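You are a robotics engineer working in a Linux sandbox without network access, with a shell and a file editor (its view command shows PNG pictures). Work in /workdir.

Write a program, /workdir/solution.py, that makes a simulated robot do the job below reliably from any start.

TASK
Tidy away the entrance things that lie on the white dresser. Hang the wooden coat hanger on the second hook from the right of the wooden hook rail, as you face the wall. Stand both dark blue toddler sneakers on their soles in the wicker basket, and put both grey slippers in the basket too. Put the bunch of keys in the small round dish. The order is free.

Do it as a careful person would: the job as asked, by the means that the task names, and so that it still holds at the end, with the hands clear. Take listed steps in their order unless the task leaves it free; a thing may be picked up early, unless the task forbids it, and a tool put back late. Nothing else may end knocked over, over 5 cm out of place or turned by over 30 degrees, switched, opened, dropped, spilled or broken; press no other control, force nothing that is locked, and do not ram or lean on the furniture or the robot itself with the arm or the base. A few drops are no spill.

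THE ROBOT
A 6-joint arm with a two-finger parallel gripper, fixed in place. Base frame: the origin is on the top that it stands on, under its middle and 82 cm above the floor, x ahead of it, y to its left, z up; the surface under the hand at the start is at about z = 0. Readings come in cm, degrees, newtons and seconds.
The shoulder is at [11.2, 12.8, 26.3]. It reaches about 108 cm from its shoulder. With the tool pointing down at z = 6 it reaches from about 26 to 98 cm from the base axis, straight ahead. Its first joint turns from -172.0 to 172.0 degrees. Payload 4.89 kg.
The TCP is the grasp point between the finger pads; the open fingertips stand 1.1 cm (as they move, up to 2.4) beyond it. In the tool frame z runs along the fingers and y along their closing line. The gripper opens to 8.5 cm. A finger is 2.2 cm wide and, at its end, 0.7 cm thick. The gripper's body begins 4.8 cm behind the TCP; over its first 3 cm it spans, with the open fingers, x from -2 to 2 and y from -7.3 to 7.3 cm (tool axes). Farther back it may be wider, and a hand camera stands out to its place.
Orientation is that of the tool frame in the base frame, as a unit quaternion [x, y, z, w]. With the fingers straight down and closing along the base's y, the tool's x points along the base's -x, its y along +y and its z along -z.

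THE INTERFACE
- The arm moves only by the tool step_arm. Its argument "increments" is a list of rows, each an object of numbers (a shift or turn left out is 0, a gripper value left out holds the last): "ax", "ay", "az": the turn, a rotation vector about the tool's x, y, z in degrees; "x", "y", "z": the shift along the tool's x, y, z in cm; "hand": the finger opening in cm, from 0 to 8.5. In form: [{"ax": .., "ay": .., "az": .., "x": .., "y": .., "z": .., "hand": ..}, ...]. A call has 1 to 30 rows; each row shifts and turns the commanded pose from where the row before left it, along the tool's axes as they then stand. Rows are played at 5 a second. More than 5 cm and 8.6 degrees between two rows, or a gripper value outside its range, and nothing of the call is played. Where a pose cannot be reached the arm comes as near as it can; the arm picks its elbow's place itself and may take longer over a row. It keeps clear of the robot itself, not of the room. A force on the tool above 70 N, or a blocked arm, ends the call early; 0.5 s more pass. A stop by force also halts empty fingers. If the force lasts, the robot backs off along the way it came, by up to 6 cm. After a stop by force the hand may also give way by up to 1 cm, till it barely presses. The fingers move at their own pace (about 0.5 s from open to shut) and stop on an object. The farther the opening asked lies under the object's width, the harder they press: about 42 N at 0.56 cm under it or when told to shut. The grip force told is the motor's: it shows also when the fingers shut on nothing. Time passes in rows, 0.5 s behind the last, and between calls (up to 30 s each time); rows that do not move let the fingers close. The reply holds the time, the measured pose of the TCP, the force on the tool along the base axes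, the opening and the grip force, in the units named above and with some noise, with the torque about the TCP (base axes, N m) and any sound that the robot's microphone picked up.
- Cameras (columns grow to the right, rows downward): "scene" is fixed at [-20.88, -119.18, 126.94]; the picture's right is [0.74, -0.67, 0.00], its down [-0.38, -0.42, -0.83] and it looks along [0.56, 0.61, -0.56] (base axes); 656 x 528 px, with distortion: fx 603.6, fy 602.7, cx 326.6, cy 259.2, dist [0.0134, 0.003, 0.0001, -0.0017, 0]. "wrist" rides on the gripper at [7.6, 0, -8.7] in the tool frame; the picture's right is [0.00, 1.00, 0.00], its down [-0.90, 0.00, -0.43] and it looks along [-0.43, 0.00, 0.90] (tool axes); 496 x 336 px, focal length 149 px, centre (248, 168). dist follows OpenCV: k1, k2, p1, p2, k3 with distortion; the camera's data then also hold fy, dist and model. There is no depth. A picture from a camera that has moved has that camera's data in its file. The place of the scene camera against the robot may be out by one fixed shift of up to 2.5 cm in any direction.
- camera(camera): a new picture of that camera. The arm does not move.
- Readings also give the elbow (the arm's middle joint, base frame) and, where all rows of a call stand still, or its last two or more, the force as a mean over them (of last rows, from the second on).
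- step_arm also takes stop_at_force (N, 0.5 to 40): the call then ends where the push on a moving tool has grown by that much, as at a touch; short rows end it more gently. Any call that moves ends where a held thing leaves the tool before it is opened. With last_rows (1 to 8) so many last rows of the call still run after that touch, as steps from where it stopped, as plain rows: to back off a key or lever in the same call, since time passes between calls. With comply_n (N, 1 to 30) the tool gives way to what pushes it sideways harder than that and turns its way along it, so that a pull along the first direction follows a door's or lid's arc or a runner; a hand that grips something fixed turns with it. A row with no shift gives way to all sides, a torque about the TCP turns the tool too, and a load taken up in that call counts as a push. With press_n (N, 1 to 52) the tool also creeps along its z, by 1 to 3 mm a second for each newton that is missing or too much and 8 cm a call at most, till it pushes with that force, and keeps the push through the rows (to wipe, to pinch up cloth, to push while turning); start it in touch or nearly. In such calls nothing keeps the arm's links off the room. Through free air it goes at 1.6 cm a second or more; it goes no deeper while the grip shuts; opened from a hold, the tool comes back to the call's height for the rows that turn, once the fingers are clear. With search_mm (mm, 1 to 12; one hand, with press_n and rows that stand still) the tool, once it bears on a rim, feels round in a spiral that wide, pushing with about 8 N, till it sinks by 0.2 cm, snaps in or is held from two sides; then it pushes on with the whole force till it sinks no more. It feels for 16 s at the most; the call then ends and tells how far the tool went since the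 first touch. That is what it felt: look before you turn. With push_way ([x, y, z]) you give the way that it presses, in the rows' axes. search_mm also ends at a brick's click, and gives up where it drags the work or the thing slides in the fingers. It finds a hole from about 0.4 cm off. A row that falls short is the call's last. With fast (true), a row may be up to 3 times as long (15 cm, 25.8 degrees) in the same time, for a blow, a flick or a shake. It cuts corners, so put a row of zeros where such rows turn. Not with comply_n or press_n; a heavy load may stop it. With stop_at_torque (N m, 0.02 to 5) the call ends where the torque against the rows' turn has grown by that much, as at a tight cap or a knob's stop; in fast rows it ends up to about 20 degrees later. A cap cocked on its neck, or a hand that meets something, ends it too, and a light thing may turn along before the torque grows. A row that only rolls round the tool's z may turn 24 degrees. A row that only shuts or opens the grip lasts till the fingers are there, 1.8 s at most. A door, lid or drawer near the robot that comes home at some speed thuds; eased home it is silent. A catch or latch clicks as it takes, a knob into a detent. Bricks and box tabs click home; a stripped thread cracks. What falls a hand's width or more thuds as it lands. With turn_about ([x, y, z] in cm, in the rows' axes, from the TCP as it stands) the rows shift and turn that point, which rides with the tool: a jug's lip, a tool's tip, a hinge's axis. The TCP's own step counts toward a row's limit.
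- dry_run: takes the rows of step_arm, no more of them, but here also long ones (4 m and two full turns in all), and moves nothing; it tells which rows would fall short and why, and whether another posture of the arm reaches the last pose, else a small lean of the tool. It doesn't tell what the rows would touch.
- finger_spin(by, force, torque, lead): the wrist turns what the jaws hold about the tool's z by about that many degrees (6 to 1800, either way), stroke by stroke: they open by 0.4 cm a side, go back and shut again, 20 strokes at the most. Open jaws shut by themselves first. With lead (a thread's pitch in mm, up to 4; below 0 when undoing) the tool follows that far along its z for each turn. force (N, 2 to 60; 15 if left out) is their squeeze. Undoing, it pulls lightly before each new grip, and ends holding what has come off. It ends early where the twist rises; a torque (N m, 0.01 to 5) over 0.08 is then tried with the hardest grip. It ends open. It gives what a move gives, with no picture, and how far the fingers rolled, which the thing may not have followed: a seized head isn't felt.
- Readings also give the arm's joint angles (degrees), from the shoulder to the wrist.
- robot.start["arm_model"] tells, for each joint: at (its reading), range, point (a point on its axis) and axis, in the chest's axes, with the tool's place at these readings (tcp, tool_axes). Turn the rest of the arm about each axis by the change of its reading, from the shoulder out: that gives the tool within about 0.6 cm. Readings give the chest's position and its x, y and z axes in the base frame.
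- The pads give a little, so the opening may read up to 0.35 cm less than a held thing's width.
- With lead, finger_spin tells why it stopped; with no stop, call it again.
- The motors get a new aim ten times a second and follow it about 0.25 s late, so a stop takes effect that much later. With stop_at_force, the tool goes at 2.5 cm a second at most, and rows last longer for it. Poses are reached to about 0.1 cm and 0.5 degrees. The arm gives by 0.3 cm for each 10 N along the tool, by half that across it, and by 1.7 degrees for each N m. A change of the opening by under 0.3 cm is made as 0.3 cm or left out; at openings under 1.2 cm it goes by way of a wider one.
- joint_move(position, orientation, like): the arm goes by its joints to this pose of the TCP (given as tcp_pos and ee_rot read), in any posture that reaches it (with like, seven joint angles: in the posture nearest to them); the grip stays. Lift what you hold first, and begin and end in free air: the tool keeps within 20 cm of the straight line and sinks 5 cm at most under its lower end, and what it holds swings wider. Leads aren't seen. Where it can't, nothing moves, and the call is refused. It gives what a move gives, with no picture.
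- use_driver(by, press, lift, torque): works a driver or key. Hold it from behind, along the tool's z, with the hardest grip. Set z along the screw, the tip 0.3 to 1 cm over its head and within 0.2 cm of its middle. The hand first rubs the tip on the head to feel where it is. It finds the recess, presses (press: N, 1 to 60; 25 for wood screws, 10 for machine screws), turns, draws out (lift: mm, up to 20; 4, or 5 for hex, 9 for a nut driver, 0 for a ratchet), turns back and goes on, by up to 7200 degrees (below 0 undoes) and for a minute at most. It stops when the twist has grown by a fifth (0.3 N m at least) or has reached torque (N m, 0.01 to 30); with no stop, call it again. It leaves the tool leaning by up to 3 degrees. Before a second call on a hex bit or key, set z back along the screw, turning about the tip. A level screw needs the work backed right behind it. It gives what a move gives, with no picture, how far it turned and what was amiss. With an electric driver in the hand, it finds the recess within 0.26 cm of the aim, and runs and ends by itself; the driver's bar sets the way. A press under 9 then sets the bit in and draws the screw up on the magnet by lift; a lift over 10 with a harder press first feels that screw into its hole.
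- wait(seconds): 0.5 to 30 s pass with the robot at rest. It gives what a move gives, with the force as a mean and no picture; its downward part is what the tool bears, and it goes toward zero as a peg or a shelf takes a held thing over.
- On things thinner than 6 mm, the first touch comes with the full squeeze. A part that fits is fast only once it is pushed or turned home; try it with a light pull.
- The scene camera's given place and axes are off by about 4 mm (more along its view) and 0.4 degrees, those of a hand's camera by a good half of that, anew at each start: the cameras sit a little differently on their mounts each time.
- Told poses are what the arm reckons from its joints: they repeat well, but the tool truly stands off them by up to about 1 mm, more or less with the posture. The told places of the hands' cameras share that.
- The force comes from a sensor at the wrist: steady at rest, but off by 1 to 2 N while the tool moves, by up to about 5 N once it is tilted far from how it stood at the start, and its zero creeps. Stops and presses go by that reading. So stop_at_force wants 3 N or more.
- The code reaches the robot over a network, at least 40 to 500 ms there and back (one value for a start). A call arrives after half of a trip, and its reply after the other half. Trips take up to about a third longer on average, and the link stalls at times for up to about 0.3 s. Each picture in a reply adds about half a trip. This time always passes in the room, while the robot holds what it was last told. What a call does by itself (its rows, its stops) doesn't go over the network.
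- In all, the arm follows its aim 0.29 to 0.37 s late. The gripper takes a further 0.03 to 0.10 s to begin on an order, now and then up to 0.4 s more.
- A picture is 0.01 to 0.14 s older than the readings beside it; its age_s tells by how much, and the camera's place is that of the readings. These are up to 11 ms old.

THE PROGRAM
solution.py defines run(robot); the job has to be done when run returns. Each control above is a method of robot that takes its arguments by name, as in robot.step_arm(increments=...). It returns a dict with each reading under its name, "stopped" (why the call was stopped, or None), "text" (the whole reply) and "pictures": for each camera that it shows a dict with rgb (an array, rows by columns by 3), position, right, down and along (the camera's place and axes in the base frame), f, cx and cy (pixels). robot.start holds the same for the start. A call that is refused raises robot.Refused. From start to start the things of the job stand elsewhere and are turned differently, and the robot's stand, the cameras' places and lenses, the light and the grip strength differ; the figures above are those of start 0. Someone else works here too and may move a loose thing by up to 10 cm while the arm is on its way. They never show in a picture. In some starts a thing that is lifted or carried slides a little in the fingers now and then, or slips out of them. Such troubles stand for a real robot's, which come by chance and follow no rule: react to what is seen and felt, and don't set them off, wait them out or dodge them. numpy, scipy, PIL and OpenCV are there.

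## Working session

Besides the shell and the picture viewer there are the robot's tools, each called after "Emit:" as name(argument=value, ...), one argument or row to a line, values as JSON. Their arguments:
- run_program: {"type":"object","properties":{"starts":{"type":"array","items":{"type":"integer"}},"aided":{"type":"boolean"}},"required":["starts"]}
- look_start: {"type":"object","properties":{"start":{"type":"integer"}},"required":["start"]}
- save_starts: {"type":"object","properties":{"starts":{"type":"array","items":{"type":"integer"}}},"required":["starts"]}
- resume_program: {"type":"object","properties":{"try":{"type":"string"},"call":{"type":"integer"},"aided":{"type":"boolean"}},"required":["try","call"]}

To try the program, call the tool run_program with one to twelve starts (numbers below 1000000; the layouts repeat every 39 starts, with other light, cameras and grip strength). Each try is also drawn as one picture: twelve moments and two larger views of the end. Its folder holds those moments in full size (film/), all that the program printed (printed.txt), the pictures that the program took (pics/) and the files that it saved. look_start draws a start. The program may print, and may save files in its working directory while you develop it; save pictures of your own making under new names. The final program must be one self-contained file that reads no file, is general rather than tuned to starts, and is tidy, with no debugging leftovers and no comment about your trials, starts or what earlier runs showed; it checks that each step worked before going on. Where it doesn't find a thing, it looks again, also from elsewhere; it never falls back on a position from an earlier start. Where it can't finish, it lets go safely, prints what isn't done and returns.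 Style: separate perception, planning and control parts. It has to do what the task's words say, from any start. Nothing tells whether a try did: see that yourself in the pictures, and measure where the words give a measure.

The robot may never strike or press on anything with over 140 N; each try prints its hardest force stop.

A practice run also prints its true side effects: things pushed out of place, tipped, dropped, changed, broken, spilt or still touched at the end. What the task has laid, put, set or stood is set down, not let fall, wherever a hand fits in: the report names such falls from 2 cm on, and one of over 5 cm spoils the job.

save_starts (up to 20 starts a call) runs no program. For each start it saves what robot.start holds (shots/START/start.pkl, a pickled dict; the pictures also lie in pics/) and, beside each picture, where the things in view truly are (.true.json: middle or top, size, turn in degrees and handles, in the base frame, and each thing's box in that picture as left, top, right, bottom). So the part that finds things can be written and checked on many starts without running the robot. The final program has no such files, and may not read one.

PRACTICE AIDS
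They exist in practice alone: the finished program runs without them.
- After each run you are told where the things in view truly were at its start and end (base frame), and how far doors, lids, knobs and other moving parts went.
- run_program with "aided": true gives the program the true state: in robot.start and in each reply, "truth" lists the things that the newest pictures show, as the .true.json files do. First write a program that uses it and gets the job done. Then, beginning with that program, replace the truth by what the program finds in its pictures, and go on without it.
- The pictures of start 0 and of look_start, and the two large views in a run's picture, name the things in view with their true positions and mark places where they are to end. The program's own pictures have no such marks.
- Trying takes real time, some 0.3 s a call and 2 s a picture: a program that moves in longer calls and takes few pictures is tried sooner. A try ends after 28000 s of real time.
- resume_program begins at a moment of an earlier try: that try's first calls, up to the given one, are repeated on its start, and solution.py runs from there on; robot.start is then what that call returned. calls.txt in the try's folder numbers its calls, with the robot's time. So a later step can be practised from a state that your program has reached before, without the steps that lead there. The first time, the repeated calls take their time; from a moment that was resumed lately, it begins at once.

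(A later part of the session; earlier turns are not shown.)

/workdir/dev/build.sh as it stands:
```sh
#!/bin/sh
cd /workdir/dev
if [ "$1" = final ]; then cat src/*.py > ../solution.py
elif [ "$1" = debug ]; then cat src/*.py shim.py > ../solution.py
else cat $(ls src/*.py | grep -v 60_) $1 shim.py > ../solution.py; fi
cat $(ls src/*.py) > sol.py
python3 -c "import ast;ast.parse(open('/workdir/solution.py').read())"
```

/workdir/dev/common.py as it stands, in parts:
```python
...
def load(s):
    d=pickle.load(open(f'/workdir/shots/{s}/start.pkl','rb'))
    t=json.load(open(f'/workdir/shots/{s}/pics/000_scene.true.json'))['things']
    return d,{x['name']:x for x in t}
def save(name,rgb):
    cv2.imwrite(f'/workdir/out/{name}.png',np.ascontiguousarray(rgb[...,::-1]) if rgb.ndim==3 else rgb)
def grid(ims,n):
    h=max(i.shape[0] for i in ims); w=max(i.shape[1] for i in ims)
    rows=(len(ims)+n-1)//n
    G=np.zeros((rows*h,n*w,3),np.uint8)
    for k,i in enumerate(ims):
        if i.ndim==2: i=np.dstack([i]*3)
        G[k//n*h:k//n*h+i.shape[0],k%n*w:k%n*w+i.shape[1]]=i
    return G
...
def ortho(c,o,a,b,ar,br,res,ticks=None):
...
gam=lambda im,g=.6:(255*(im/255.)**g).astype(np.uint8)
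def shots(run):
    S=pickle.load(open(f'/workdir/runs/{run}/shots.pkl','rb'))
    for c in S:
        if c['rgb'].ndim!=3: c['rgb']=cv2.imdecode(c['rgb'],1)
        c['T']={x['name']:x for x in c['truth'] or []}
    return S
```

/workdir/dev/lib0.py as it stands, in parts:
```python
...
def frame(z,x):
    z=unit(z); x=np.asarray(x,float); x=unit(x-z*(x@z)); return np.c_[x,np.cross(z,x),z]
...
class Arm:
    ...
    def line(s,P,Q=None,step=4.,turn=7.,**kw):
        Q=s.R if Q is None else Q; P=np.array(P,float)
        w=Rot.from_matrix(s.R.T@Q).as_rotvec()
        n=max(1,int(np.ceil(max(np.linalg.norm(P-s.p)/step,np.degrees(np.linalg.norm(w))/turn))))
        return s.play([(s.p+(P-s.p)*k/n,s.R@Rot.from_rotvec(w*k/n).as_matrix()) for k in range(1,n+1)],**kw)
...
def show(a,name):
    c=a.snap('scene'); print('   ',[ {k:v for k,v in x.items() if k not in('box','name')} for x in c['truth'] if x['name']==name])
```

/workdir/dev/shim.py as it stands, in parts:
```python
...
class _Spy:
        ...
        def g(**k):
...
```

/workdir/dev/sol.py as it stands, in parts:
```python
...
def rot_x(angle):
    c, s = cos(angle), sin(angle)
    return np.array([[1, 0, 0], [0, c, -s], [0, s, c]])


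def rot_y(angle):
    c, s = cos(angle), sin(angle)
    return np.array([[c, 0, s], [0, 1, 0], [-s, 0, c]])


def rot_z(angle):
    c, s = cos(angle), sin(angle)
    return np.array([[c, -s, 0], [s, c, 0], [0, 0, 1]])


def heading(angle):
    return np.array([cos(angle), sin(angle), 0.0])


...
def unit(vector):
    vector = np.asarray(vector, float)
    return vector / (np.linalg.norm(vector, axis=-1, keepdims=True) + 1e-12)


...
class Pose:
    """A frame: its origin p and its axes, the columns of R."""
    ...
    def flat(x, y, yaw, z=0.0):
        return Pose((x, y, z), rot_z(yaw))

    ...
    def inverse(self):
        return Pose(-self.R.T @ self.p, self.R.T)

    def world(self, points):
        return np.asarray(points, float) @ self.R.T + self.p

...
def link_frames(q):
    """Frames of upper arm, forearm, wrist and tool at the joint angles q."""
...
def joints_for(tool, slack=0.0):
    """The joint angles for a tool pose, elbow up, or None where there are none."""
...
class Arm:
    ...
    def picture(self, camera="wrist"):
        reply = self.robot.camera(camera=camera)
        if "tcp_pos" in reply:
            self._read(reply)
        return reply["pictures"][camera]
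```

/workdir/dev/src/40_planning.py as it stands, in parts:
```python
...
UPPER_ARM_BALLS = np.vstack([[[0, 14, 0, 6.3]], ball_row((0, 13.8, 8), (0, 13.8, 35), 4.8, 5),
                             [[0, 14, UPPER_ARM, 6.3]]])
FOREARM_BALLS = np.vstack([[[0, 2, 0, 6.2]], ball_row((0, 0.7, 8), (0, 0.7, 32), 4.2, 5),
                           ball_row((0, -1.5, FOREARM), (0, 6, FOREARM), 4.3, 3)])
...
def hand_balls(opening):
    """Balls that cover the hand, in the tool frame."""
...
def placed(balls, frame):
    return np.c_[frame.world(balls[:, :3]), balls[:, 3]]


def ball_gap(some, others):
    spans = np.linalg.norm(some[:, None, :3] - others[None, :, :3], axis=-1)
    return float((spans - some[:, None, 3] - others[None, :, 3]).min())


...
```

View /workdir/out/a.png

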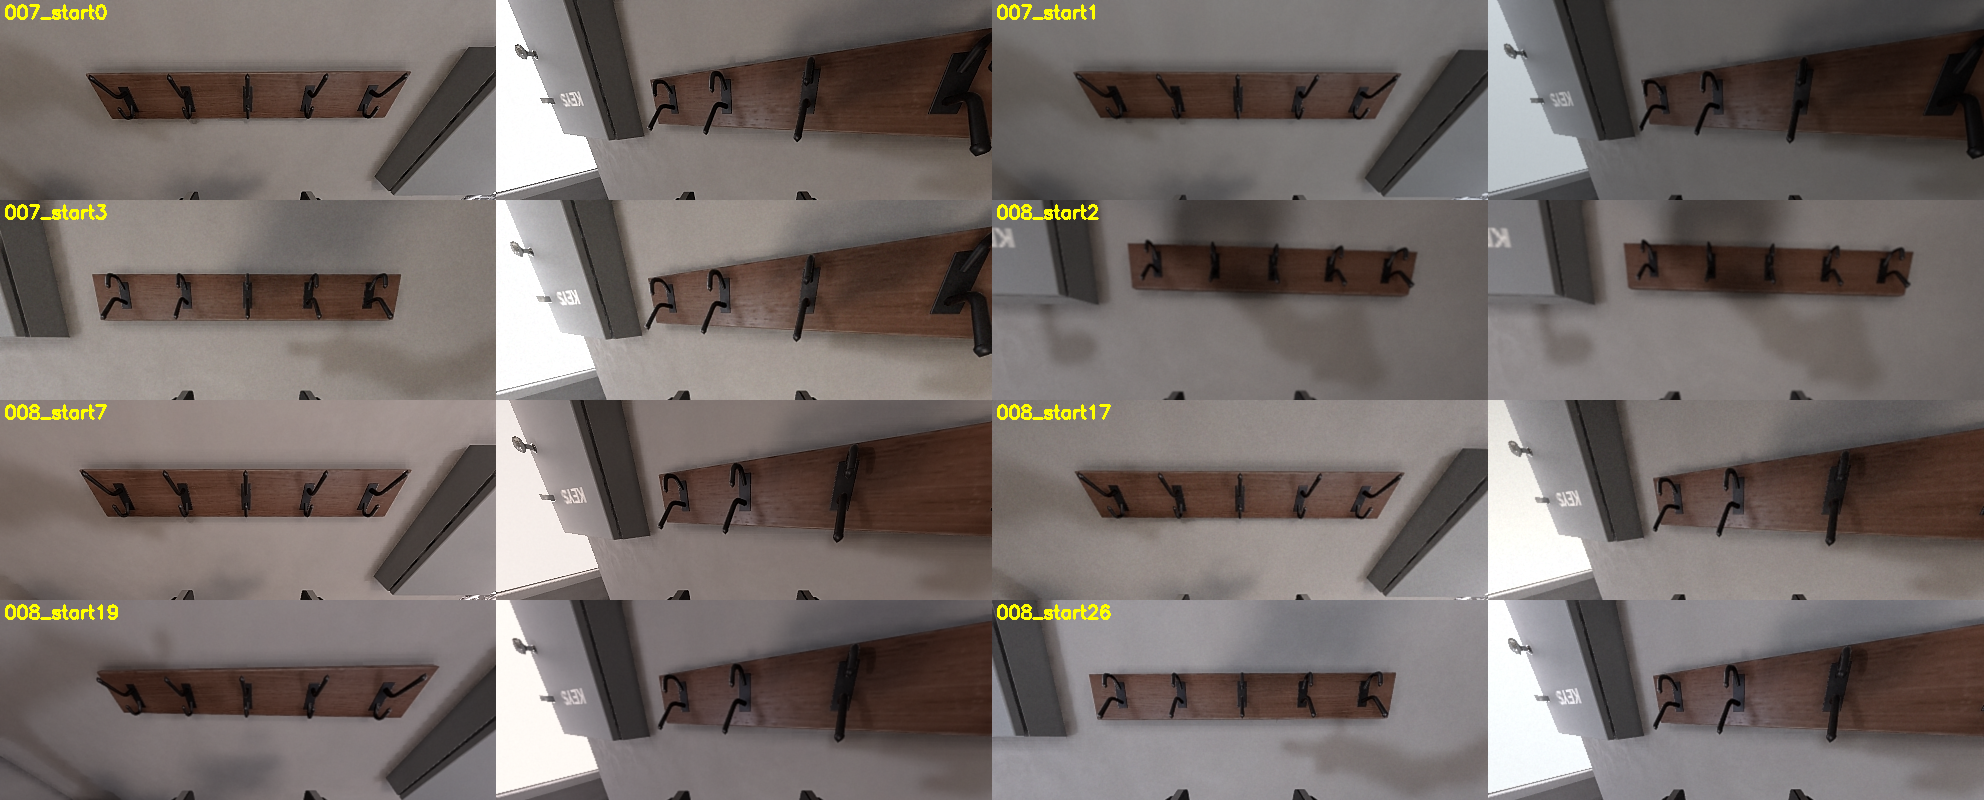

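```bash
cd /workdir/dev; cat > src/20_things.py <<'E'


# =============================================================================
# The things: each in its own frame, with the origin under its middle
# =============================================================================

@dataclass
class Solid:
    """A convex piece of a thing.  With facing, a patch seen from that side only."""
    colour: str
    corners: np.ndarray
    facing: tuple = None
    weight: float = 1.0


@dataclass
class Wire:
    """A thin piece of a thing."""
    colour: str
    points: np.ndarray
    radius: float
    weight: float = 1.0


@dataclass(eq=False)
class Kind:
    """A kind of thing: its pieces for perception and its bulk for planning."""
    name: str
    pieces: list                             # later ones cover earlier ones
    balls: np.ndarray = None                 # rows of x, y, z, radius
    rests: tuple = (Pose(),)                 # the ways in which it can lie


def ball_row(start, end, radius, count):
    return np.c_[np.linspace(start, end, count), np.full(count, radius)]


def mirrored(*points):
    """The points and their images on the other side of y = 0."""
    return np.vstack([points, np.multiply(points, (1, -1, 1))])


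def block(xs, ys, zs):
    return np.array(list(itertools.product(xs, ys, zs)), float)


def arc(centre, radius, start=0, end=360, count=25):
    return np.array([np.add(centre, radius * heading(a)) for a in np.linspace(start, end, count)])


def rounded(half_x, half_y, radius, z):
    """The outline of a level rectangle with round corners."""
    return np.vstack([arc((x * (half_x - radius), y * (half_y - radius), z), radius, a, a + 90, 5)
                      for x, y, a in ((1, 1, 0), (-1, 1, 90), (-1, -1, 180), (1, -1, 270))])


def shoe_rests(half_width, height):
    """A shoe on its sole, on either side, and upside down."""
    on_side = [Pose((0, 0, half_width), rot_x(96 * way) @ rot_z(5 * way)) @ Pose((0, 0, -height / 2))
               for way in (1, -1)]
    return Pose(), *on_side, Pose((0, 0, height - 1), rot_x(180) @ rot_y(-15))


SNEAKER = Kind("sneaker", [
    Solid("navy", mirrored((-7.4, 0.6, 0.4), (-6.6, 1.7, 0.1), (-4.8, 2.2, 0.1), (-0.8, 2.3, 0.1),
                           (-7.4, 0.7, 3), (-6.3, 1.9, 3), (-4.3, 2.2, 3), (-0.8, 2.2, 3),
                           (-7.0, 0.7, 6.2), (-6.0, 1.6, 5.7), (-3.0, 1.6, 5.6), (-2.8, 1.1, 7.1),
                           (-0.6, 1.1, 5.2))),
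    Solid("navy", mirrored((-1.2, 2.25, 0.1), (1.5, 2.95, 0.1), (3.2, 3.15, 0.1), (5.2, 2.75, 0.3),
                           (6.7, 1.75, 0.5), (7.4, 0.6, 0.7), (7.2, 0.6, 2.1), (6.3, 1.5, 2.5),
                           (4.8, 2.3, 2.5), (3.0, 2.6, 2.4), (4.6, 0.9, 3.3), (2.0, 1.2, 3.8),
                           (-1.2, 2.0, 3.2), (-1.2, 1.1, 5.4))),
    Solid("any", mirrored((-7.0, 0.7, 6.2), (-6.0, 1.6, 5.7), (-3.0, 1.6, 5.6), (-2.8, 1.1, 7.1),
                          (-1.2, 1.0, 5.7)), facing=(0, 0, 1), weight=0)],
    np.vstack([ball_row((-5.2, 0, 2.2), (-1.5, 0, 2.2), 2.2, 3),
               ball_row((-5.2, 0, 4.3), (-1.5, 0, 5.0), 2.1, 3),
               [[1.0, 0, 2.7, 2.7], [3.2, 1.3, 1.9, 1.9], [3.2, -1.3, 1.9, 1.9], [5.6, 0, 1.8, 1.8]]]),
    shoe_rests(2.6, 7.2))

SLIPPER = Kind("slipper", [
    Solid("grey", mirrored((-7.6, 0.6, 0.3), (-6.9, 1.6, 0.1), (-5.2, 2.1, 0.1), (-0.8, 2.0, 0.1),
                           (-7.4, 0.7, 3.7), (-6.6, 1.5, 3.5), (-4.5, 1.8, 3.0), (-2.0, 1.7, 3.3),
                           (-0.6, 0.7, 4.3))),
    Solid("grey", mirrored((-1.2, 2.0, 0.1), (1.5, 2.55, 0.1), (3.6, 2.75, 0.1), (5.4, 2.4, 0.2),
                           (6.9, 1.5, 0.3), (7.6, 0.5, 0.5), (7.2, 0.5, 1.7), (6.2, 1.4, 2.0),
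                           (3.6, 2.1, 2.1), (3.6, 0.8, 2.8), (-1.2, 1.6, 3.2), (-0.8, 0.7, 4.3))),
    Solid("dark", mirrored((-7.15, 0.6, 3.7), (-6.5, 1.25, 3.5), (-4.5, 1.5, 3.1), (-2.3, 1.4, 3.3),
                           (-1.2, 0.85, 3.9), (-0.8, 0.3, 4.2)), facing=(0, 0, 1), weight=2),
    Solid("dark", mirrored((-7.4, 0.6, 0), (-6.7, 1.6, 0), (1.5, 2.5, 0), (3.6, 2.7, 0),
                           (5.4, 2.3, 0), (7.4, 0.6, 0.2)), facing=(0, 0, -1))],
    np.vstack([ball_row((-5.6, 0, 2.0), (0.5, 0, 2.3), 2.1, 4),
               [[3.2, 1.2, 1.6, 1.6], [3.2, -1.2, 1.6, 1.6], [6.0, 0, 1.5, 1.5]]]),
    shoe_rests(2.3, 4.4))

KEY_RING, KEY_LENGTH = np.array([-2.3, 0.0, 0.0]), 5.7
KEYS = Kind("keys", [
    Wire("metal", arc(KEY_RING + (0, 0, 0.3), 1.25, 70, 290, 9), 0.1, weight=0.5),
    *[Wire("metal", KEY_RING + np.outer((3.0, KEY_LENGTH - 0.2), heading(a)) + (0, 0, z), 0.38)
      for a, z in ((-30, 0.15), (0, 0.35), (30, 0.55))],
    *[Solid(colour, rounded(1.18, 1.12, 0.6, z) @ rot_z(a).T + KEY_RING + 1.63 * heading(a))
      for colour, a, z in (("blue", -30, 0.25), ("dark", 30, 0.65))]],
    np.array([[-2.5, 0, 0.4, 0.9], [-0.8, 1.3, 0.4, 0.9], [-0.8, -1.3, 0.4, 0.9],
              [2.0, 2.5, 0.4, 0.6], [2.0, -2.5, 0.4, 0.6], [2.9, 0, 0.4, 0.6]]))

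DISH_RADIUS, DISH_HEIGHT, DISH_FLOOR = 5.5, 2.4, 0.8
DISH = Kind("dish", [Solid("white", arc((0, 0, DISH_HEIGHT), DISH_RADIUS - 0.1, count=37))],
            np.c_[arc((0, 0, 1.9), DISH_RADIUS - 0.5, count=31), np.full(31, 0.6)])

HANGER_LOOP, HANGER_LOOP_RADIUS = np.array([0.0, 8.7, 0.7]), 2.7      # its wire hook
HANGER_SLOPE = 32.0
HANGER_ARM = np.array([[x, y, z] for z in (0, 1.4) for x, y in (
    (0, 3.2), (1.5, 2.8), (17.8, -7.3), (18.0, -8.6), (16.5, -9.8), (0, -0.6))])
HANGER = Kind("hanger", [
    Wire("metal", np.vstack([[0, 3.4, 0.7], [0, 5.2, 0.7],
                             arc(HANGER_LOOP, HANGER_LOOP_RADIUS, -65, 185, 12)]), 0.17),
    Wire("wood", np.array([[-15.5, -11.1, 0.7], [15.5, -11.1, 0.7]]), 0.5, weight=0.6),
    Solid("wood", HANGER_ARM), Solid("wood", HANGER_ARM * (-1, 1, 1))],
    np.vstack([ball_row((-16.8, -8.3, 0.7), (-2, 0.8, 0.7), 1.5, 7),
               ball_row((16.8, -8.3, 0.7), (2, 0.8, 0.7), 1.5, 7),
               ball_row((-15.5, -11.1, 0.7), (15.5, -11.1, 0.7), 0.7, 11),
               np.c_[arc(HANGER_LOOP, HANGER_LOOP_RADIUS, -45, 180, 6), np.full(6, 0.4)]]))

BASKET_FLOOR, BASKET_HEIGHT, BASKET_FLARE = 0.8, 13.0, 5.0
BASKET_INSIDE = np.array([15.1, 9.6])        # half the size of its floor
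BASKET_OUTSIDE = np.array([18.0, 12.0])      # half the size over its rim
BASKET = Kind("basket", [Solid("wicker", np.vstack([
    rounded(*BASKET_OUTSIDE - 1.8, 2.5, 0), rounded(*BASKET_OUTSIDE, 3.5, BASKET_HEIGHT - 0.6)]))])

# The rail's frame lies on the wall, under the rail's middle at the height of the
# dresser's top: x runs to the right and y into the wall.
HOOK_PLACES = 13.75 * np.arange(-2, 3)
HOOK_PRONG = np.array([[0, -8.15, 69.9], [0, -5.5, 66.6], [0, -4.7, 66.0], [0, -4.0, 65.85],
                       [0, -1.8, 66.1]])
HOOK_BELOW = np.array([[0, -5.95, 63.9], [0, -5.85, 62.6], [0, -5.3, 61.7], [0, -4.3, 61.35],
                       [0, -3.3, 61.6], [0, -2.5, 62.5], [0, -1.9, 63.1]])
RAIL = Kind("rail", [
    Solid("wood", block((-34.4, 34.4), (-1.7, 0), (60, 70))),
    *[Solid("black", block((x - 1.1, x + 1.1), (-1.9,), (62, 67.4))) for x in HOOK_PLACES],
    *[Wire("black", wire + (x, 0, 0), 0.38) for x in HOOK_PLACES
      for wire in (HOOK_PRONG, HOOK_BELOW)]])
E
cat > src/30_perception.py <<'E'


# =============================================================================
# Perception: fitting the shapes of the things to pictures of the wrist camera
# =============================================================================

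def ramp(value, zero, one):
    return np.clip((value - zero) / (one - zero), 0, 1)


def neutral(red, blue, width):
    return ramp(np.hypot(red, blue), 2 * width, width)


# How well a pixel suits each colour, from its lightness (1 is the dresser's) and
# its logs of red and of blue over green.
COLOURS = {
    "any": lambda light, red, blue: np.ones_like(light),
    "white": lambda light, red, blue: ramp(light, 0.55, 0.92) * neutral(red, blue, 0.07),
    "grey": lambda light, red, blue: (ramp(light, 0.3, 0.45) * ramp(light, 1.0, 0.78)
                                      * neutral(red, blue, 0.07)),
    "dark": lambda light, red, blue: ramp(light, 0.55, 0.3) * neutral(red, blue, 0.13),
    "black": lambda light, red, blue: ramp(light, 0.5, 0.25) * ramp(red, 0.28, 0.12),
    "metal": lambda light, red, blue: ramp(light, 0.95, 0.55),
    "navy": lambda light, red, blue: (ramp(light, 0.65, 0.4) * ramp(blue, -0.04, 0.1)
                                      * ramp(red, -0.25, -0.1)),
    "blue": lambda light, red, blue: ramp(blue - red, 0.05, 0.3) * ramp(blue, 0, 0.1),
    "wicker": lambda light, red, blue: (ramp(blue, -0.1, -0.27) * ramp(red, 0.03, 0.13)
                                        * ramp(red + blue, 0.25, 0.05)),
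    "wood": lambda light, red, blue: (ramp(red, 0.07, 0.2) * ramp(blue, 0.02, -0.07)
                                      * ramp(red + blue, -0.15, -0.03) * ramp(red, 0.9, 0.65)),
}


class View:
    """A picture with its camera, freed of colour cast, and what the robot hides in it."""

    def __init__(self, picture, robot_balls):
        self.frame = Pose(picture["position"],
                          np.c_[picture["right"], picture["down"], picture["along"]])
        self.focal = float(picture["f"])
        self.centre = np.array([picture["cx"], picture["cy"]], float) - 0.5
        rgb = np.asarray(picture["rgb"], np.float32) + 8
        self.free = self._free_pixels(rgb.shape[:2], robot_balls)
        self.features = self._features(rgb)
        self._maps = {}

    def _free_pixels(self, shape, robot_balls):
        free = np.ones(shape, np.uint8)
        corners = unit(np.vstack([block((-1, 1), (-1, 1), (-1, 1)), np.eye(3), -np.eye(3)]))
        for *middle, radius in robot_balls:
            local = self.frame.local(middle + 1.15 * radius * corners)
            if local[:, 2].min() > 0.3:
                pixels = self.project(self.frame.world(local)).clip(-5000, 5000)
                cv2.fillConvexPoly(free, cv2.convexHull(pixels.astype(np.int32)), 0)
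        return cv2.erode(free, np.ones((3, 3), np.uint8)).astype(np.float32)

    def _features(self, rgb):
        light = rgb.mean(2)
        soft = cv2.GaussianBlur(rgb, (0, 0), 0.7)
        tint = np.log(soft[..., ::2] / soft[..., 1:2])
        bright = (self.free > 0) & (light > np.median(light[self.free > 0])) & (light < 250)
        cast = np.zeros(2, np.float32)
        for reach in (0.16, 0.1, 0.06, 0.04):
            near = bright & (np.abs(tint - cast).max(2) < reach)
            if near.sum() > 200:
                cast = np.median(tint[near], axis=0)
        plain = np.where(np.abs(tint - cast).max(2) < 0.08, soft.mean(2), 0) * self.free
        white = np.percentile(plain[plain > 0], 75) if plain.any() else light.max()
        nearby = cv2.morphologyEx(cv2.medianBlur(plain.astype(np.float32), 5), cv2.MORPH_CLOSE,
                                  np.ones((61, 61), np.uint8))
        nearby = cv2.GaussianBlur(nearby.clip(0.7 * white, 1.25 * white), (0, 0), 8)
        return np.dstack([light / nearby, tint - cast]).astype(np.float32)

    def project(self, points):
        local = self.frame.local(points)
        return self.centre + self.focal * local[..., :2] / np.maximum(local[..., 2:], 0.05)

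    def depth(self, points):
        return self.frame.local(points)[..., 2]

    def suits(self, colour):
        """Per pixel: how well it suits the colour, its log lightness, and whether it counts."""
        if colour not in self._maps:
            share = COLOURS[colour](*np.moveaxis(self.features, 2, 0))
            self._maps[colour] = np.dstack([share, np.log(self.features[..., 0]),
                                            self.free]).astype(np.float32)
        return self._maps[colour]

    def sample(self, colour, pixels):
        """The three values of suits at a table of pixels."""
        values = cv2.remap(self.suits(colour), pixels.astype(np.float32), None, cv2.INTER_LINEAR)
        return values[..., 0], values[..., 1], values[..., 2]


@dataclass
class Probes:
    """Points of a thing at which a view is asked whether it shows the thing there."""
    colour: str
    points: np.ndarray           # in the thing's frame
    weights: np.ndarray
    outward: np.ndarray = None   # on an outline: the way out of it in the picture,
    inner: np.ndarray = None     # and how many pixels inward the colour reaches


class Outline:
    """The outline of a convex piece in a view."""

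    def __init__(self, view, pose, corners):
        pixels = view.project(pose.world(corners)).clip(-3000, 3000)
        order = cv2.convexHull(pixels.astype(np.float32), returnPoints=False).ravel()
        self.corners, self.pixels = corners[order], pixels[order]
        self.sides = np.roll(self.pixels, -1, 0) - self.pixels
        self.outward = unit(self.sides[:, ::-1] * (1, -1))

    def inset(self, pixels):
        """How far inside it each pixel lies."""
        return ((self.pixels - pixels[:, None]) * self.outward).sum(2).min(1)

    def spread(self):
        """Points evenly along it, with the way out at each."""
        marks = np.r_[0, np.cumsum(np.linalg.norm(self.sides, axis=1) + 1e-9)]
        count = int(np.clip(marks[-1] / 3, 12, 70))
        at = np.interp((np.arange(count) + 0.5) / count * marks[-1], marks, range(len(marks)))
        index, share = at.astype(int), (at % 1)[:, None]
        points = (1 - share) * self.corners[index] + share * np.roll(self.corners, -1, 0)[index]
        return points, self.outward[index]


def wire_probes(view, pose, wire):
    marks = np.r_[0, np.cumsum(np.linalg.norm(np.diff(wire.points, axis=0), axis=1))]
    count = int(np.clip(marks[-1] / 0.7, 4, 24))
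    at = (np.arange(count) + 0.5) / count * marks[-1]
    points, ahead = (np.column_stack([np.interp(s, marks, axis) for axis in wire.points.T])
                     for s in (at, at + 0.05))
    eye = pose.local(view.frame.p)
    side = unit(np.cross(ahead - points, eye - points)) * wire.radius
    rims = np.vstack([points + side, points - side])
    across = view.project(pose.world(rims)) - view.project(pose.world(np.vstack([points] * 2)))
    return Probes(wire.colour, rims, np.full(2 * count, wire.weight * marks[-1] / count),
                  unit(across), np.linalg.norm(across, axis=1))


def probes_of(kind, view, pose):
    """The probes along a thing's visible outlines and over its faces."""
    eye = pose.local(view.frame.p)
    shown = [piece for piece in kind.pieces if getattr(piece, "facing", None) is None
             or unit(eye - piece.corners.mean(0)) @ piece.facing > 0.2]
    outlines = [Outline(view, pose, piece.corners) if isinstance(piece, Solid) else None
                for piece in shown]
    found = []
    for index, (piece, outline) in enumerate(zip(shown, outlines)):
        if outline is None:
            groups = [wire_probes(view, pose, piece)]
        else:
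            points, outward = outline.spread()
            length = np.linalg.norm(np.roll(points, 1, 0) - points, axis=1) * piece.weight
            middle = points.mean(0)
            inner = ((view.project(pose.world(points)) - view.project(pose.world(middle)))
                     * outward).sum(1)
            face = middle + (points - middle) * np.resize((0.8, 0.3, 0.6), len(points))[:, None]
            groups = [Probes(piece.colour, points, length, outward, inner),
                      Probes(piece.colour, face, length.copy())]
        for probes in groups:
            pixels = view.project(pose.world(probes.points))
            for other, cover in enumerate(outlines):
                merges = shown[other].colour == piece.colour and probes.outward is not None
                hides = other > index and shown[other].colour != piece.colour
                if cover is not None and other != index and (merges or hides):
                    ahead = pixels if probes.outward is None else pixels + probes.outward
                    probes.weights[cover.inset(ahead) > 0.3] = 0
            if probes.weights.any():
                found.append(probes)
    return found


def agreement(kind, views, pose, shifts, turns, slack):
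    """How well the views show the thing, for poses near pose, and how much of it they see.

    The poses are given as shifts and turns in the thing's frame; slack (cm) is
    how far from an outline its two sides are compared.
    """
    sums = np.zeros((2, 2, len(shifts)))     # of outlines and faces: score and weight
    most_seen = 0.0
    for view in views:
        middle = pose.world(kind.pieces[-1].corners.mean(0) if kind.balls is None and
                            isinstance(kind.pieces[-1], Solid) else (0, 0, 0))
        total = seen = 0.0
        for probes in probes_of(kind, view, pose):
            points = pose.world(probes.points @ turns.transpose(0, 2, 1) + shifts[:, None])
            pixels, depth = view.project(points), view.depth(pose.world(probes.points))
            weights = probes.weights * (depth > 2) * np.minimum(1, 30 / np.maximum(depth, 1))
            if probes.outward is None:
                score, _, free = view.sample(probes.colour, pixels)
            else:
                reach = np.maximum(slack * view.focal / np.maximum(depth, 2), 1.0)[:, None]
                inward = np.minimum(reach, probes.inner[:, None])
                suits, light, free = view.sample(probes.colour, pixels - inward * probes.outward)
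                beyond, light_beyond, free_beyond = view.sample(
                    probes.colour, pixels + (2 * reach - inward) * probes.outward)
                step = np.abs(light - light_beyond)
                score = 0.5 * (suits - beyond) + 0.6 * suits * step / (step + 0.25)
                free = free * free_beyond
            sums[int(probes.outward is None)] += (score * free) @ weights, free @ weights
            total += weights.sum()
            seen += free.mean(0) @ weights
        most_seen = max(most_seen, seen / (total + 1e-9))
    outline, face = sums[:, 0] / (sums[:, 1] + 3)
    return 0.7 * outline + 0.3 * face, most_seen


@dataclass
class Sighting:
    """Where a thing seems to be, how well the pictures agree, and how much of it they show."""
    kind: Kind
    pose: Pose
    score: float
    seen: float


def level_freedom(pose, shift, turn):
    """Shifts and turns, in a thing's frame, that slide it over a level surface."""
    x, y, z = pose.R
    return np.array([[*x * shift, 0, 0, 0], [*y * shift, 0, 0, 0], [0, 0, 0, *z * turn]])


def refine(kind, views, pose, freedom, rounds=8):
    """Improve a pose along the rows of freedom (shift and turn), each a typical error."""
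    random = np.random.default_rng(0)
    count = 40 * len(freedom)
    spread = np.eye(len(freedom))
    for _ in range(rounds):
        draws = random.standard_normal((count, len(freedom))) @ spread
        draws[0] = 0
        steps = draws @ freedom
        turns = Rotation.from_rotvec(steps[:, 3:], degrees=True).as_matrix()
        slack = 0.6 * np.linalg.norm(steps[:, :3].std(0))
        scores, _ = agreement(kind, views, pose, steps[:, :3], turns, slack)
        best = draws[np.argsort(-scores)[:count // 8]]
        step = best.mean(0) @ freedom
        pose = pose @ Pose(step[:3], Rotation.from_rotvec(step[3:], degrees=True).as_matrix())
        spread = np.linalg.cholesky(0.75 * np.cov(best.T) + 0.22 * spread.T @ spread).T
    score, seen = agreement(kind, views, pose, np.zeros((1, 3)), np.eye(3)[None], 0)
    return Sighting(kind, pose, float(score[0]), seen)
E
cat >> common.py <<'E'
RUNS=['007_start0','007_start1','007_start3','008_start2','008_start7','008_start17','008_start19','008_start26','008_start34']
def tp(T,n):
    import sol
    x=T[n]; p=x.get('centre',x.get('top'))
    if n=='fourth hook rail hook': return sol.Pose.flat(p[0],p[1],x['yaw'])@sol.Pose((-13.75,5.5,0))
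    return sol.Pose.flat(p[0],p[1],x['yaw'],x['foot_top_z'][0] if 'foot_top_z' in x else 0)
def tool(c):
    import sol
    return sol.Pose(c['tcp'],sol.Rotation.from_quat(c['quat']).as_matrix())
def view(c):
    import sol
    if 'V' not in c:
        t=tool(c); q=sol.joints_for(t,10)
        c['V']=sol.View(c,sol.robot_balls(q,t,c['width']))
    return c['V']
def overlay(c,items,k=4,pad=14,box=None,g=.8):
    import sol
    V=view(c); pts=[]
    for kind,pose,col in items:
        for p in sol.probes_of(kind,V,pose):
            if p.outward is not None: pts+=[(uv,col) for uv in V.project(pose.world(p.points[p.weights>0]))]
    a=np.array([p for p,_ in pts])
    if box is None: lo=np.clip(a.min(0)-pad,0,(480,320)).astype(int); hi=np.clip(a.max(0)+pad,lo+10,(496,336)).astype(int)
    else: lo,hi=np.array(box[:2]),np.array(box[2:])
    if k>20: k=k/max(hi-lo)
    im=gam(c['rgb'],g).copy(); im[V.free==0,0]=np.maximum(im[V.free==0,0],70)
    im=cv2.resize(im[lo[1]:hi[1],lo[0]:hi[0]],None,fx=k,fy=k,interpolation=cv2.INTER_CUBIC)
    for p,col in pts: cv2.circle(im,tuple(((p+.5-lo)*k*16).astype(int).tolist()),22,col,-1,cv2.LINE_AA,4)
    return im
E
python3 - <<'E'
s=open('/workdir/dev/src/40_planning.py').read()
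s=s.replace('''def ball_gap(some''','''def robot_balls(q, tool, opening):
    """Balls that cover what the wrist camera can see of the robot."""
    balls = [placed(hand_balls(opening)[:-8], tool)]
    if q is not None:
        upper, fore = link_frames(q)[:2]
        balls += [placed(UPPER_ARM_BALLS, upper), placed(FOREARM_BALLS, fore)]
    return np.vstack(balls)


def ball_gap(some''')
open('/workdir/dev/src/40_planning.py','w').write(s)
E
./build.sh final; cat > t3.py <<'E'
from common import *; import sol
ims=[]
G=(0,255,0)
S=[c for c in shots('007_start3') if c['cam']=='wrist']
for c in S: print(c['call'],c['tag'][:30],end=' | ')
def by(t): return [c for c in S if t in c['tag']]
for c,n,k in [(by('hover left kids')[0],'left kids slipper',sol.SLIPPER),(by('survey')[1],'right kids slipper',sol.SLIPPER),(by('survey')[0],'left kids slipper',sol.SLIPPER),
  (by('hover left todd')[0],'left toddler sneaker',sol.SNEAKER),(by('survey')[1],'left toddler sneaker',sol.SNEAKER),(by('survey')[1],'right toddler sneaker',sol.SNEAKER),(by('survey')[0],'right toddler sneaker',sol.SNEAKER),
  (by('keys')[0],'bunch of keys',sol.KEYS),(by('dish')[0],'key dish',sol.DISH),(by('hanger')[0],'wooden hanger',sol.HANGER),(by('basket')[0],'basket',sol.BASKET),(by('rail')[1],'fourth hook rail hook',sol.RAIL)]:
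    ims.append(overlay(c,[(k,tp(c['T'],n),G)],480))
save('a',grid(ims,4))
E
python3 t3.py
```

```text
0 start | 2 2 roll | 4 4 roll | 6 6 rail | 8 8 rail | 10 10 survey | 12 12 survey | 14 14 survey | 16 16 hover left kids slipper | 20 20 shut | 23 23 lift left kids slipper | 26 26 hover right kids slipper | 30 30 shut | 33 33 lift right kids slipper | 35 35 over right kids slipper | 37 37 set | 41 41 done right kids slipper | 43 43 hover left toddler sneaker | 47 47 shut | 50 50 lift left toddler sneaker | 52 52 over left toddler sneaker | 54 54 set | 58 58 done left toddler sneaker | 61 61 hover right toddler sneaker | 65 65 shut | 68 68 lift right toddler sneaker | 71 71 over right toddler sneaker | 73 73 set | 77 77 done right toddler sneaker | 79 79 basket | 81 81 dish | 83 83 hanger | 85 85 keys | Traceback (most recent call last):
  File "/workdir/dev/t3.py", line 10, in <module>
    ims.append(overlay(c,[(k,tp(c['T'],n),G)],480))
               ~~~~~~~^^^^^^^^^^^^^^^^^^^^^^^^^^^^
  File "/workdir/dev/common.py", line 75, in overlay
    V=view(c); pts=[]
  File "/workdir/dev/common.py", line 70, in view
    t=tool(c); q=sol.joints_for(t,10)
  File "/workdir/dev/common.py", line 66, in tool
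    return sol.Pose(c['tcp'],sol.Rotation.from_quat(c['quat']).as_matrix())
                             ~~~~~~~~~~~~~~~~~~~~~~^^^^^^^^^^^
  File "scipy/spatial/transform/_rotation.pyx", line 1012, in scipy.spatial.transform._rotation.Rotation.from_quat
  File "scipy/spatial/transform/_rotation.pyx", line 850, in scipy.spatial.transform._rotation.Rotation.__init__
ValueError: Expected `quat` to have shape (4,) or (N, 4), got ().
```

View /workdir/out/a.png

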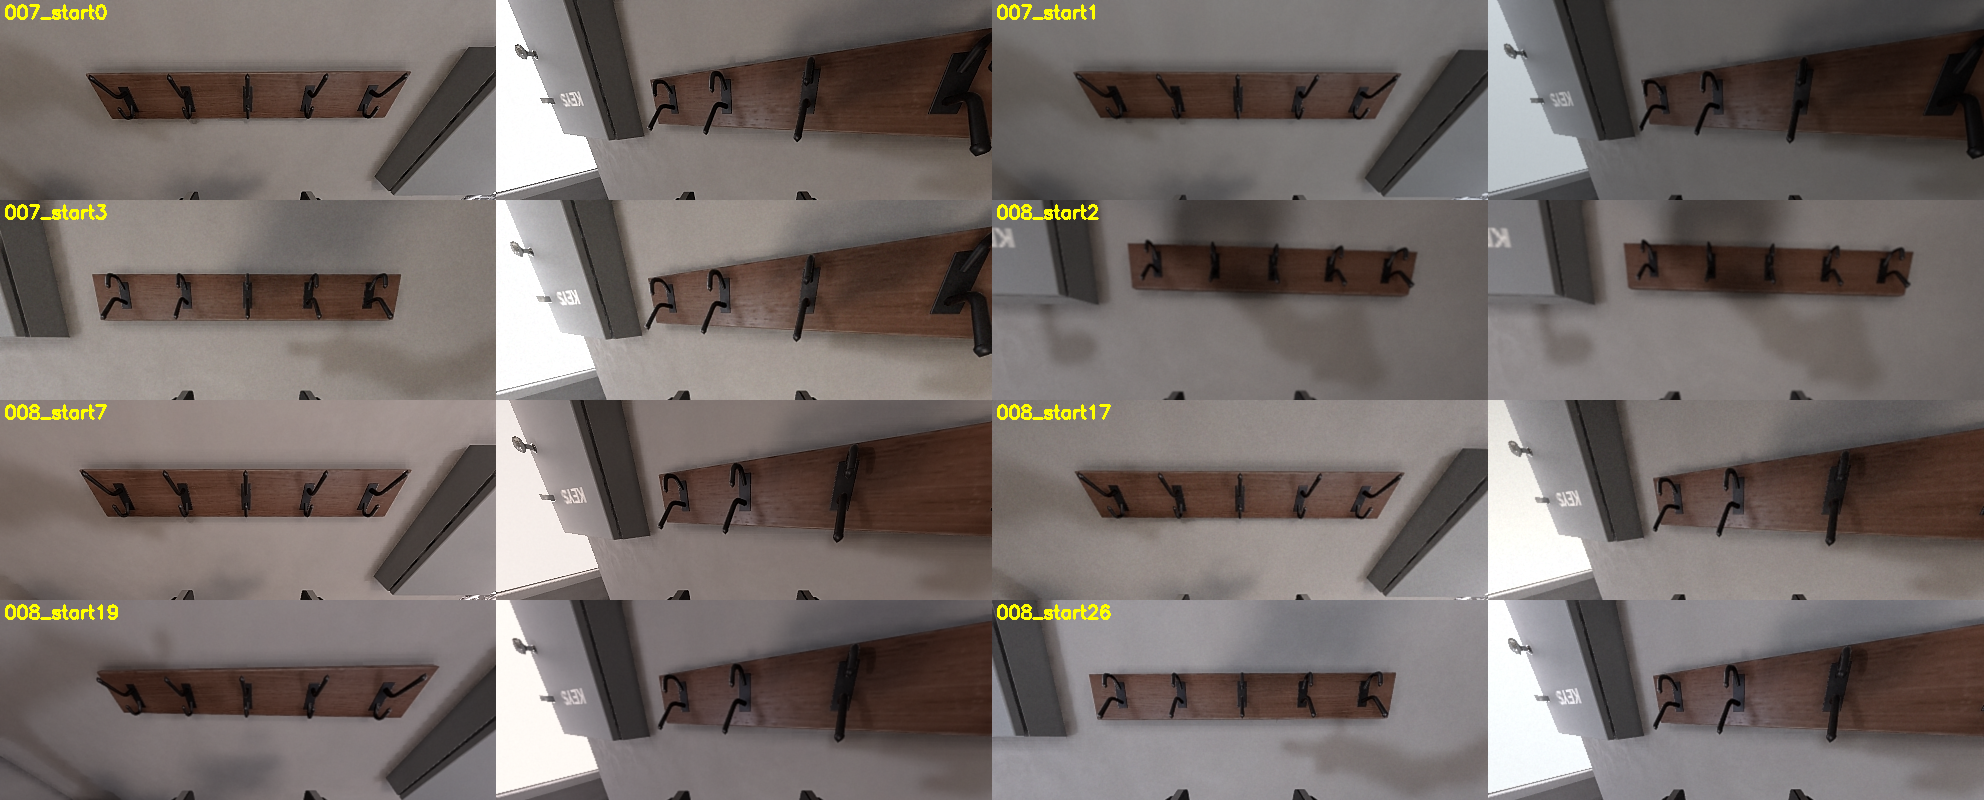

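```bash
cd /workdir/dev; python3 - <<'E'
s=open('common.py').read()
s=s.replace("""        c['T']={x['name']:x for x in c['truth'] or []}
""","""        c['T']={x['name']:x for x in c['truth'] or []}
    import sol
    cam=lambda c: sol.Pose(c['position'],np.c_[c['right'],c['down'],c['along']])
    W=[c for c in S if c['cam']=='wrist']; rel=cam(W[0]).inverse()@tool(W[0])
    for c in W:
        if c['tcp'] is None:
            t=cam(c)@rel; c['tcp']=t.p; c['quat']=sol.Rotation.from_matrix(t.R).as_quat(); g=c['tag']
            c['width']=(7.2 if ('kids' in g or 'todd' in g) and g.split()[1] in('hover','low','down') else 4.2 if g.split()[1] in('shut','lift','over','set','done') else 8.5)
""")
open('common.py','w').write(s)
E
python3 t3.py >/dev/null; python3 -c "
from common import *; import sol
for s in range(0,39,6):
    d,T=load(s); c=d['pictures']['wrist']; t=sol.Pose(d['tcp_pos'],sol.Rotation.from_quat(d['ee_rot']).as_matrix()); print(t.local(c['position']).round(2),(t.R.T@c['along']).round(3))"
```

```text
[ 7.51  0.08 -8.72] [-0.43   0.002  0.903]
[ 7.56 -0.07 -8.71] [-0.43   0.001  0.903]
[ 7.58 -0.08 -8.76] [-0.429 -0.     0.903]
[ 7.47  0.02 -8.75] [-0.429  0.002  0.903]
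[ 7.57  0.09 -8.72] [-0.431  0.001  0.902]
[ 7.46  0.02 -8.73] [-0.43   0.001  0.903]
[ 7.53 -0.07 -8.73] [-0.43  -0.001  0.903]
```

View /workdir/out/a.png

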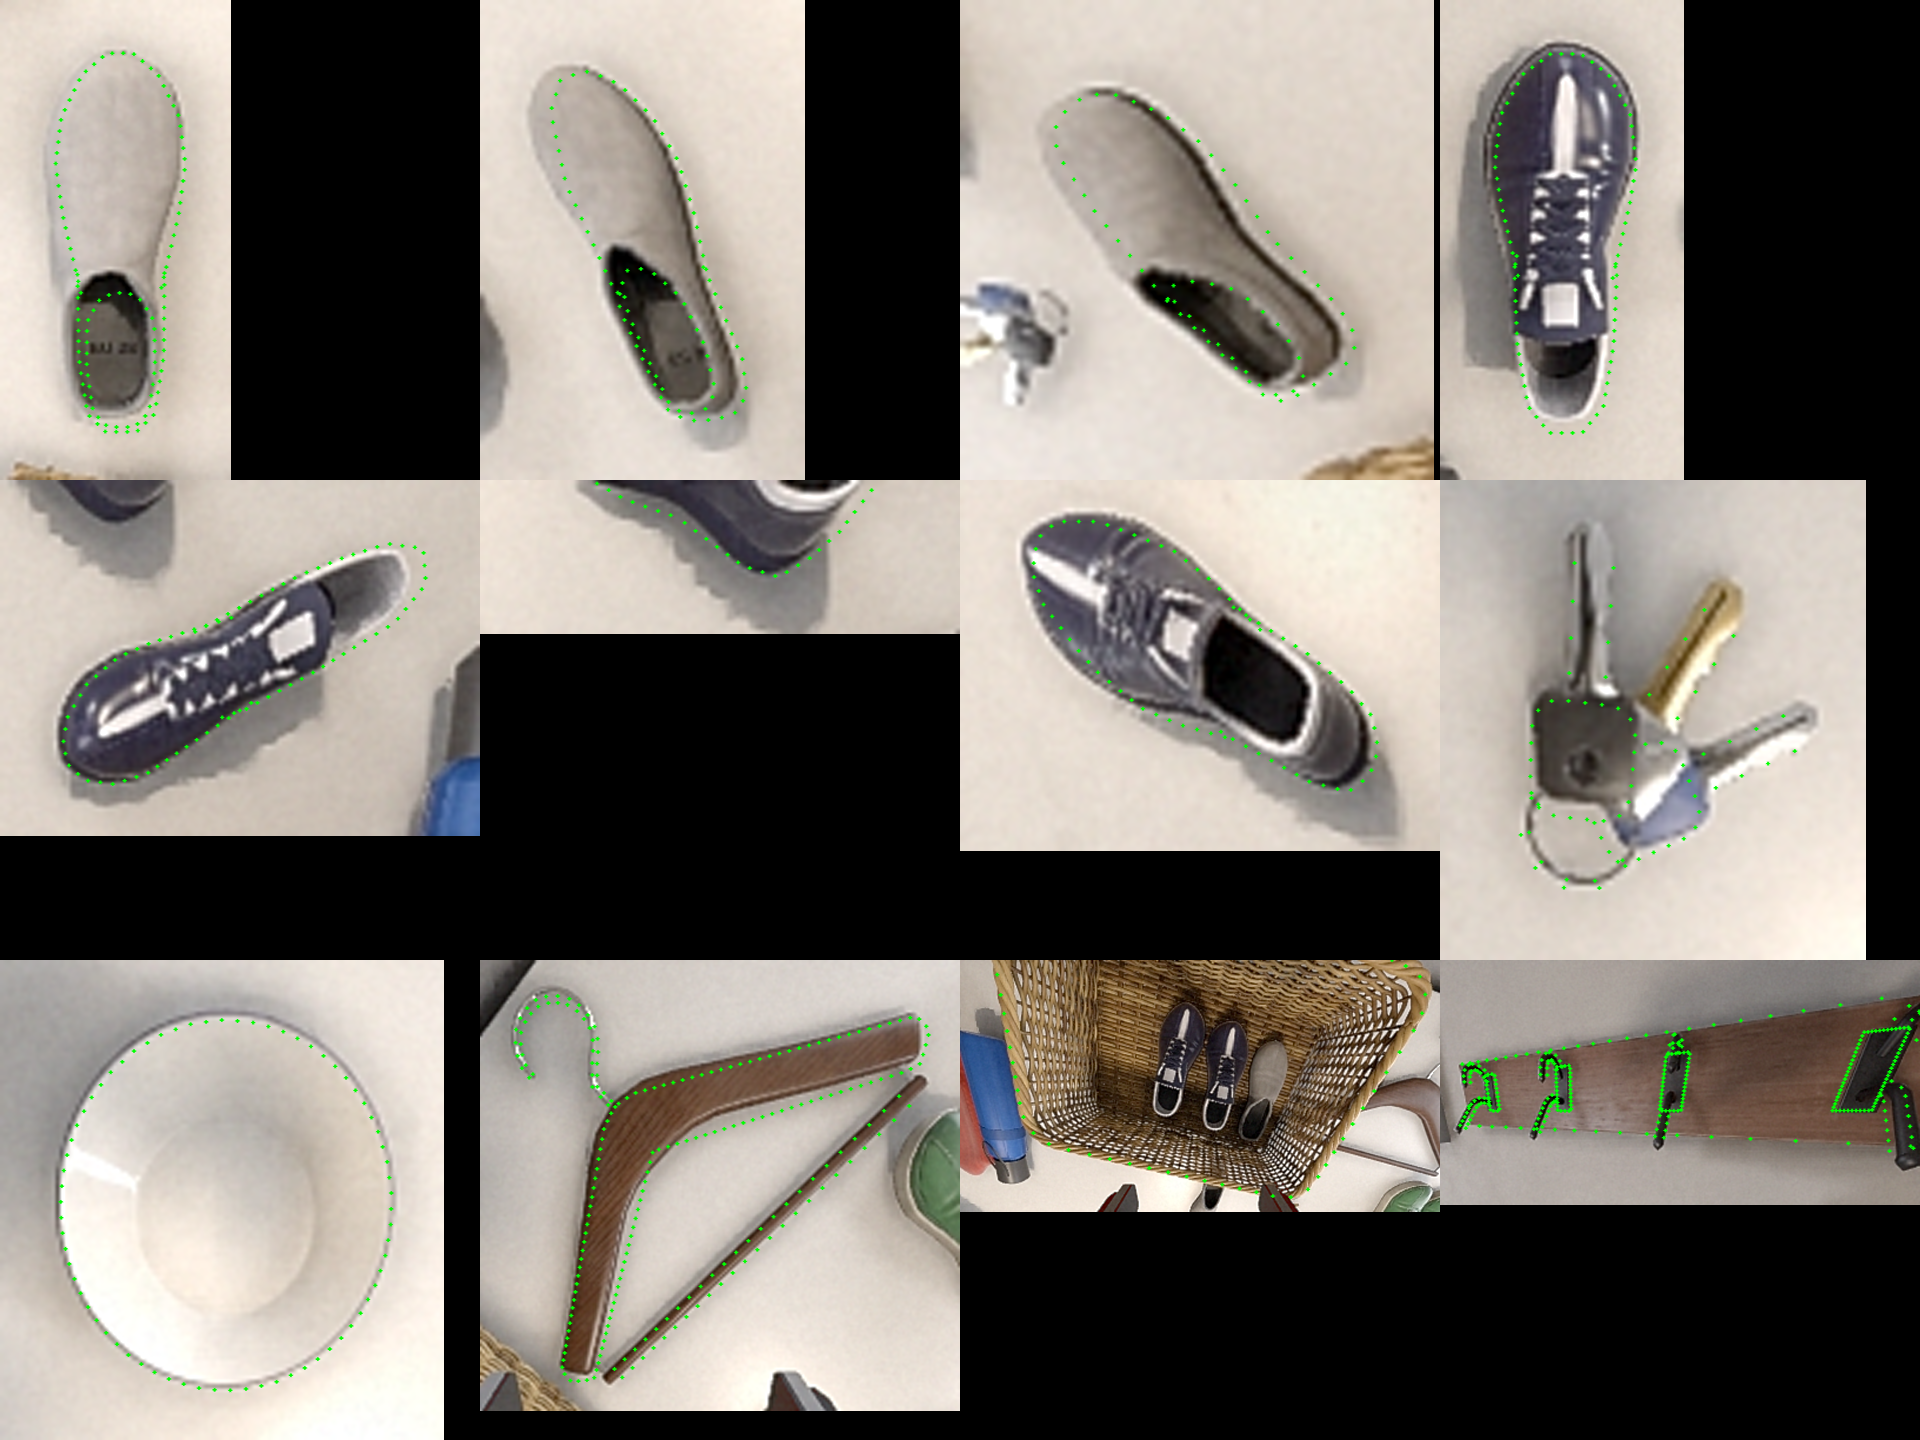

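```bash
cd /workdir/dev; cat > t4.py <<'E'
from common import *; import sol
# mean top views of hanger, keys, slipper in their own frames
def mean_ortho(name,z,ar,br,res,maxd,k=1,minc=.85):
    acc=0;n=0
    for r in RUNS+['009_start14']:
        for c in shots(r):
            if c['cam']!='wrist' or name not in c['T'] or c['T'][name].get('tilt',0)>3: continue
            p=tp(c['T'],name); d=c['position']-p.p
            if p.p[2]>.3 or np.linalg.norm(d)>maxd or d[2]/np.linalg.norm(d)<minc or c['position'][2]<14: continue
            V=view(c); cc=dict(c); cc['rgb']=np.dstack([V.features[...,0]*np.exp(V.features[...,1]*.67-V.features[...,2]*.33),V.features[...,0]*np.exp(-(V.features[...,1]+V.features[...,2])/3),V.features[...,0]*np.exp(V.features[...,2]*.67-V.features[...,1]*.33),V.free]).astype(np.float32)
            o=ortho(cc,p.world((0,0,z)),p.R[:,0],p.R[:,1],ar,br,res); w=(o[...,3:]>.99)/np.linalg.norm(d)**2
            acc=acc+o[...,:3]*w; n=n+w
    im=(np.clip(acc/(n+1e-12),0,1.15)*220).astype(np.uint8); ov=im.copy()
    for t in np.arange(np.ceil(ar[0]/k)*k,ar[1],k):
        x=int(round((t-ar[0])/res)); cv2.line(ov,(x,0),(x,im.shape[0]),(0,255,255),1); cv2.putText(im,'%g'%t,(x+2,12),0,.4,(255,0,0),1)
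    for t in np.arange(np.ceil(br[0]/k)*k,br[1],k):
        y=int(round((br[1]-t)/res)); cv2.line(ov,(0,y),(im.shape[1],y),(0,255,255),1); cv2.putText(im,'%g'%t,(2,y-2),0,.4,(255,0,0),1)
    return cv2.addWeighted(im,.8,ov,.2,0)
a=mean_ortho('wooden hanger',1.0,(-20,20),(-13,13),.033,45,2,.8)
b=mean_ortho('bunch of keys',.4,(-5,5),(-4.4,4.4),.0143,25,1)
c=mean_ortho('left kids slipper',3.5,(-9,9),(-4,4),.022,30,1,.95)
d=mean_ortho('left kids slipper',1,(-9,9),(-4,4),.022,30,1,.95)
G=np.zeros((1160,1920,3),np.uint8)
for im,(y,x) in ((a,(0,0)),(b,(0,1215)),(c,(790,0)),(d,(790,830))): G[y:y+im.shape[0],x:x+im.shape[1]]=im
save('a',G)
E
python3 t4.py
```

```text
(no output)
```

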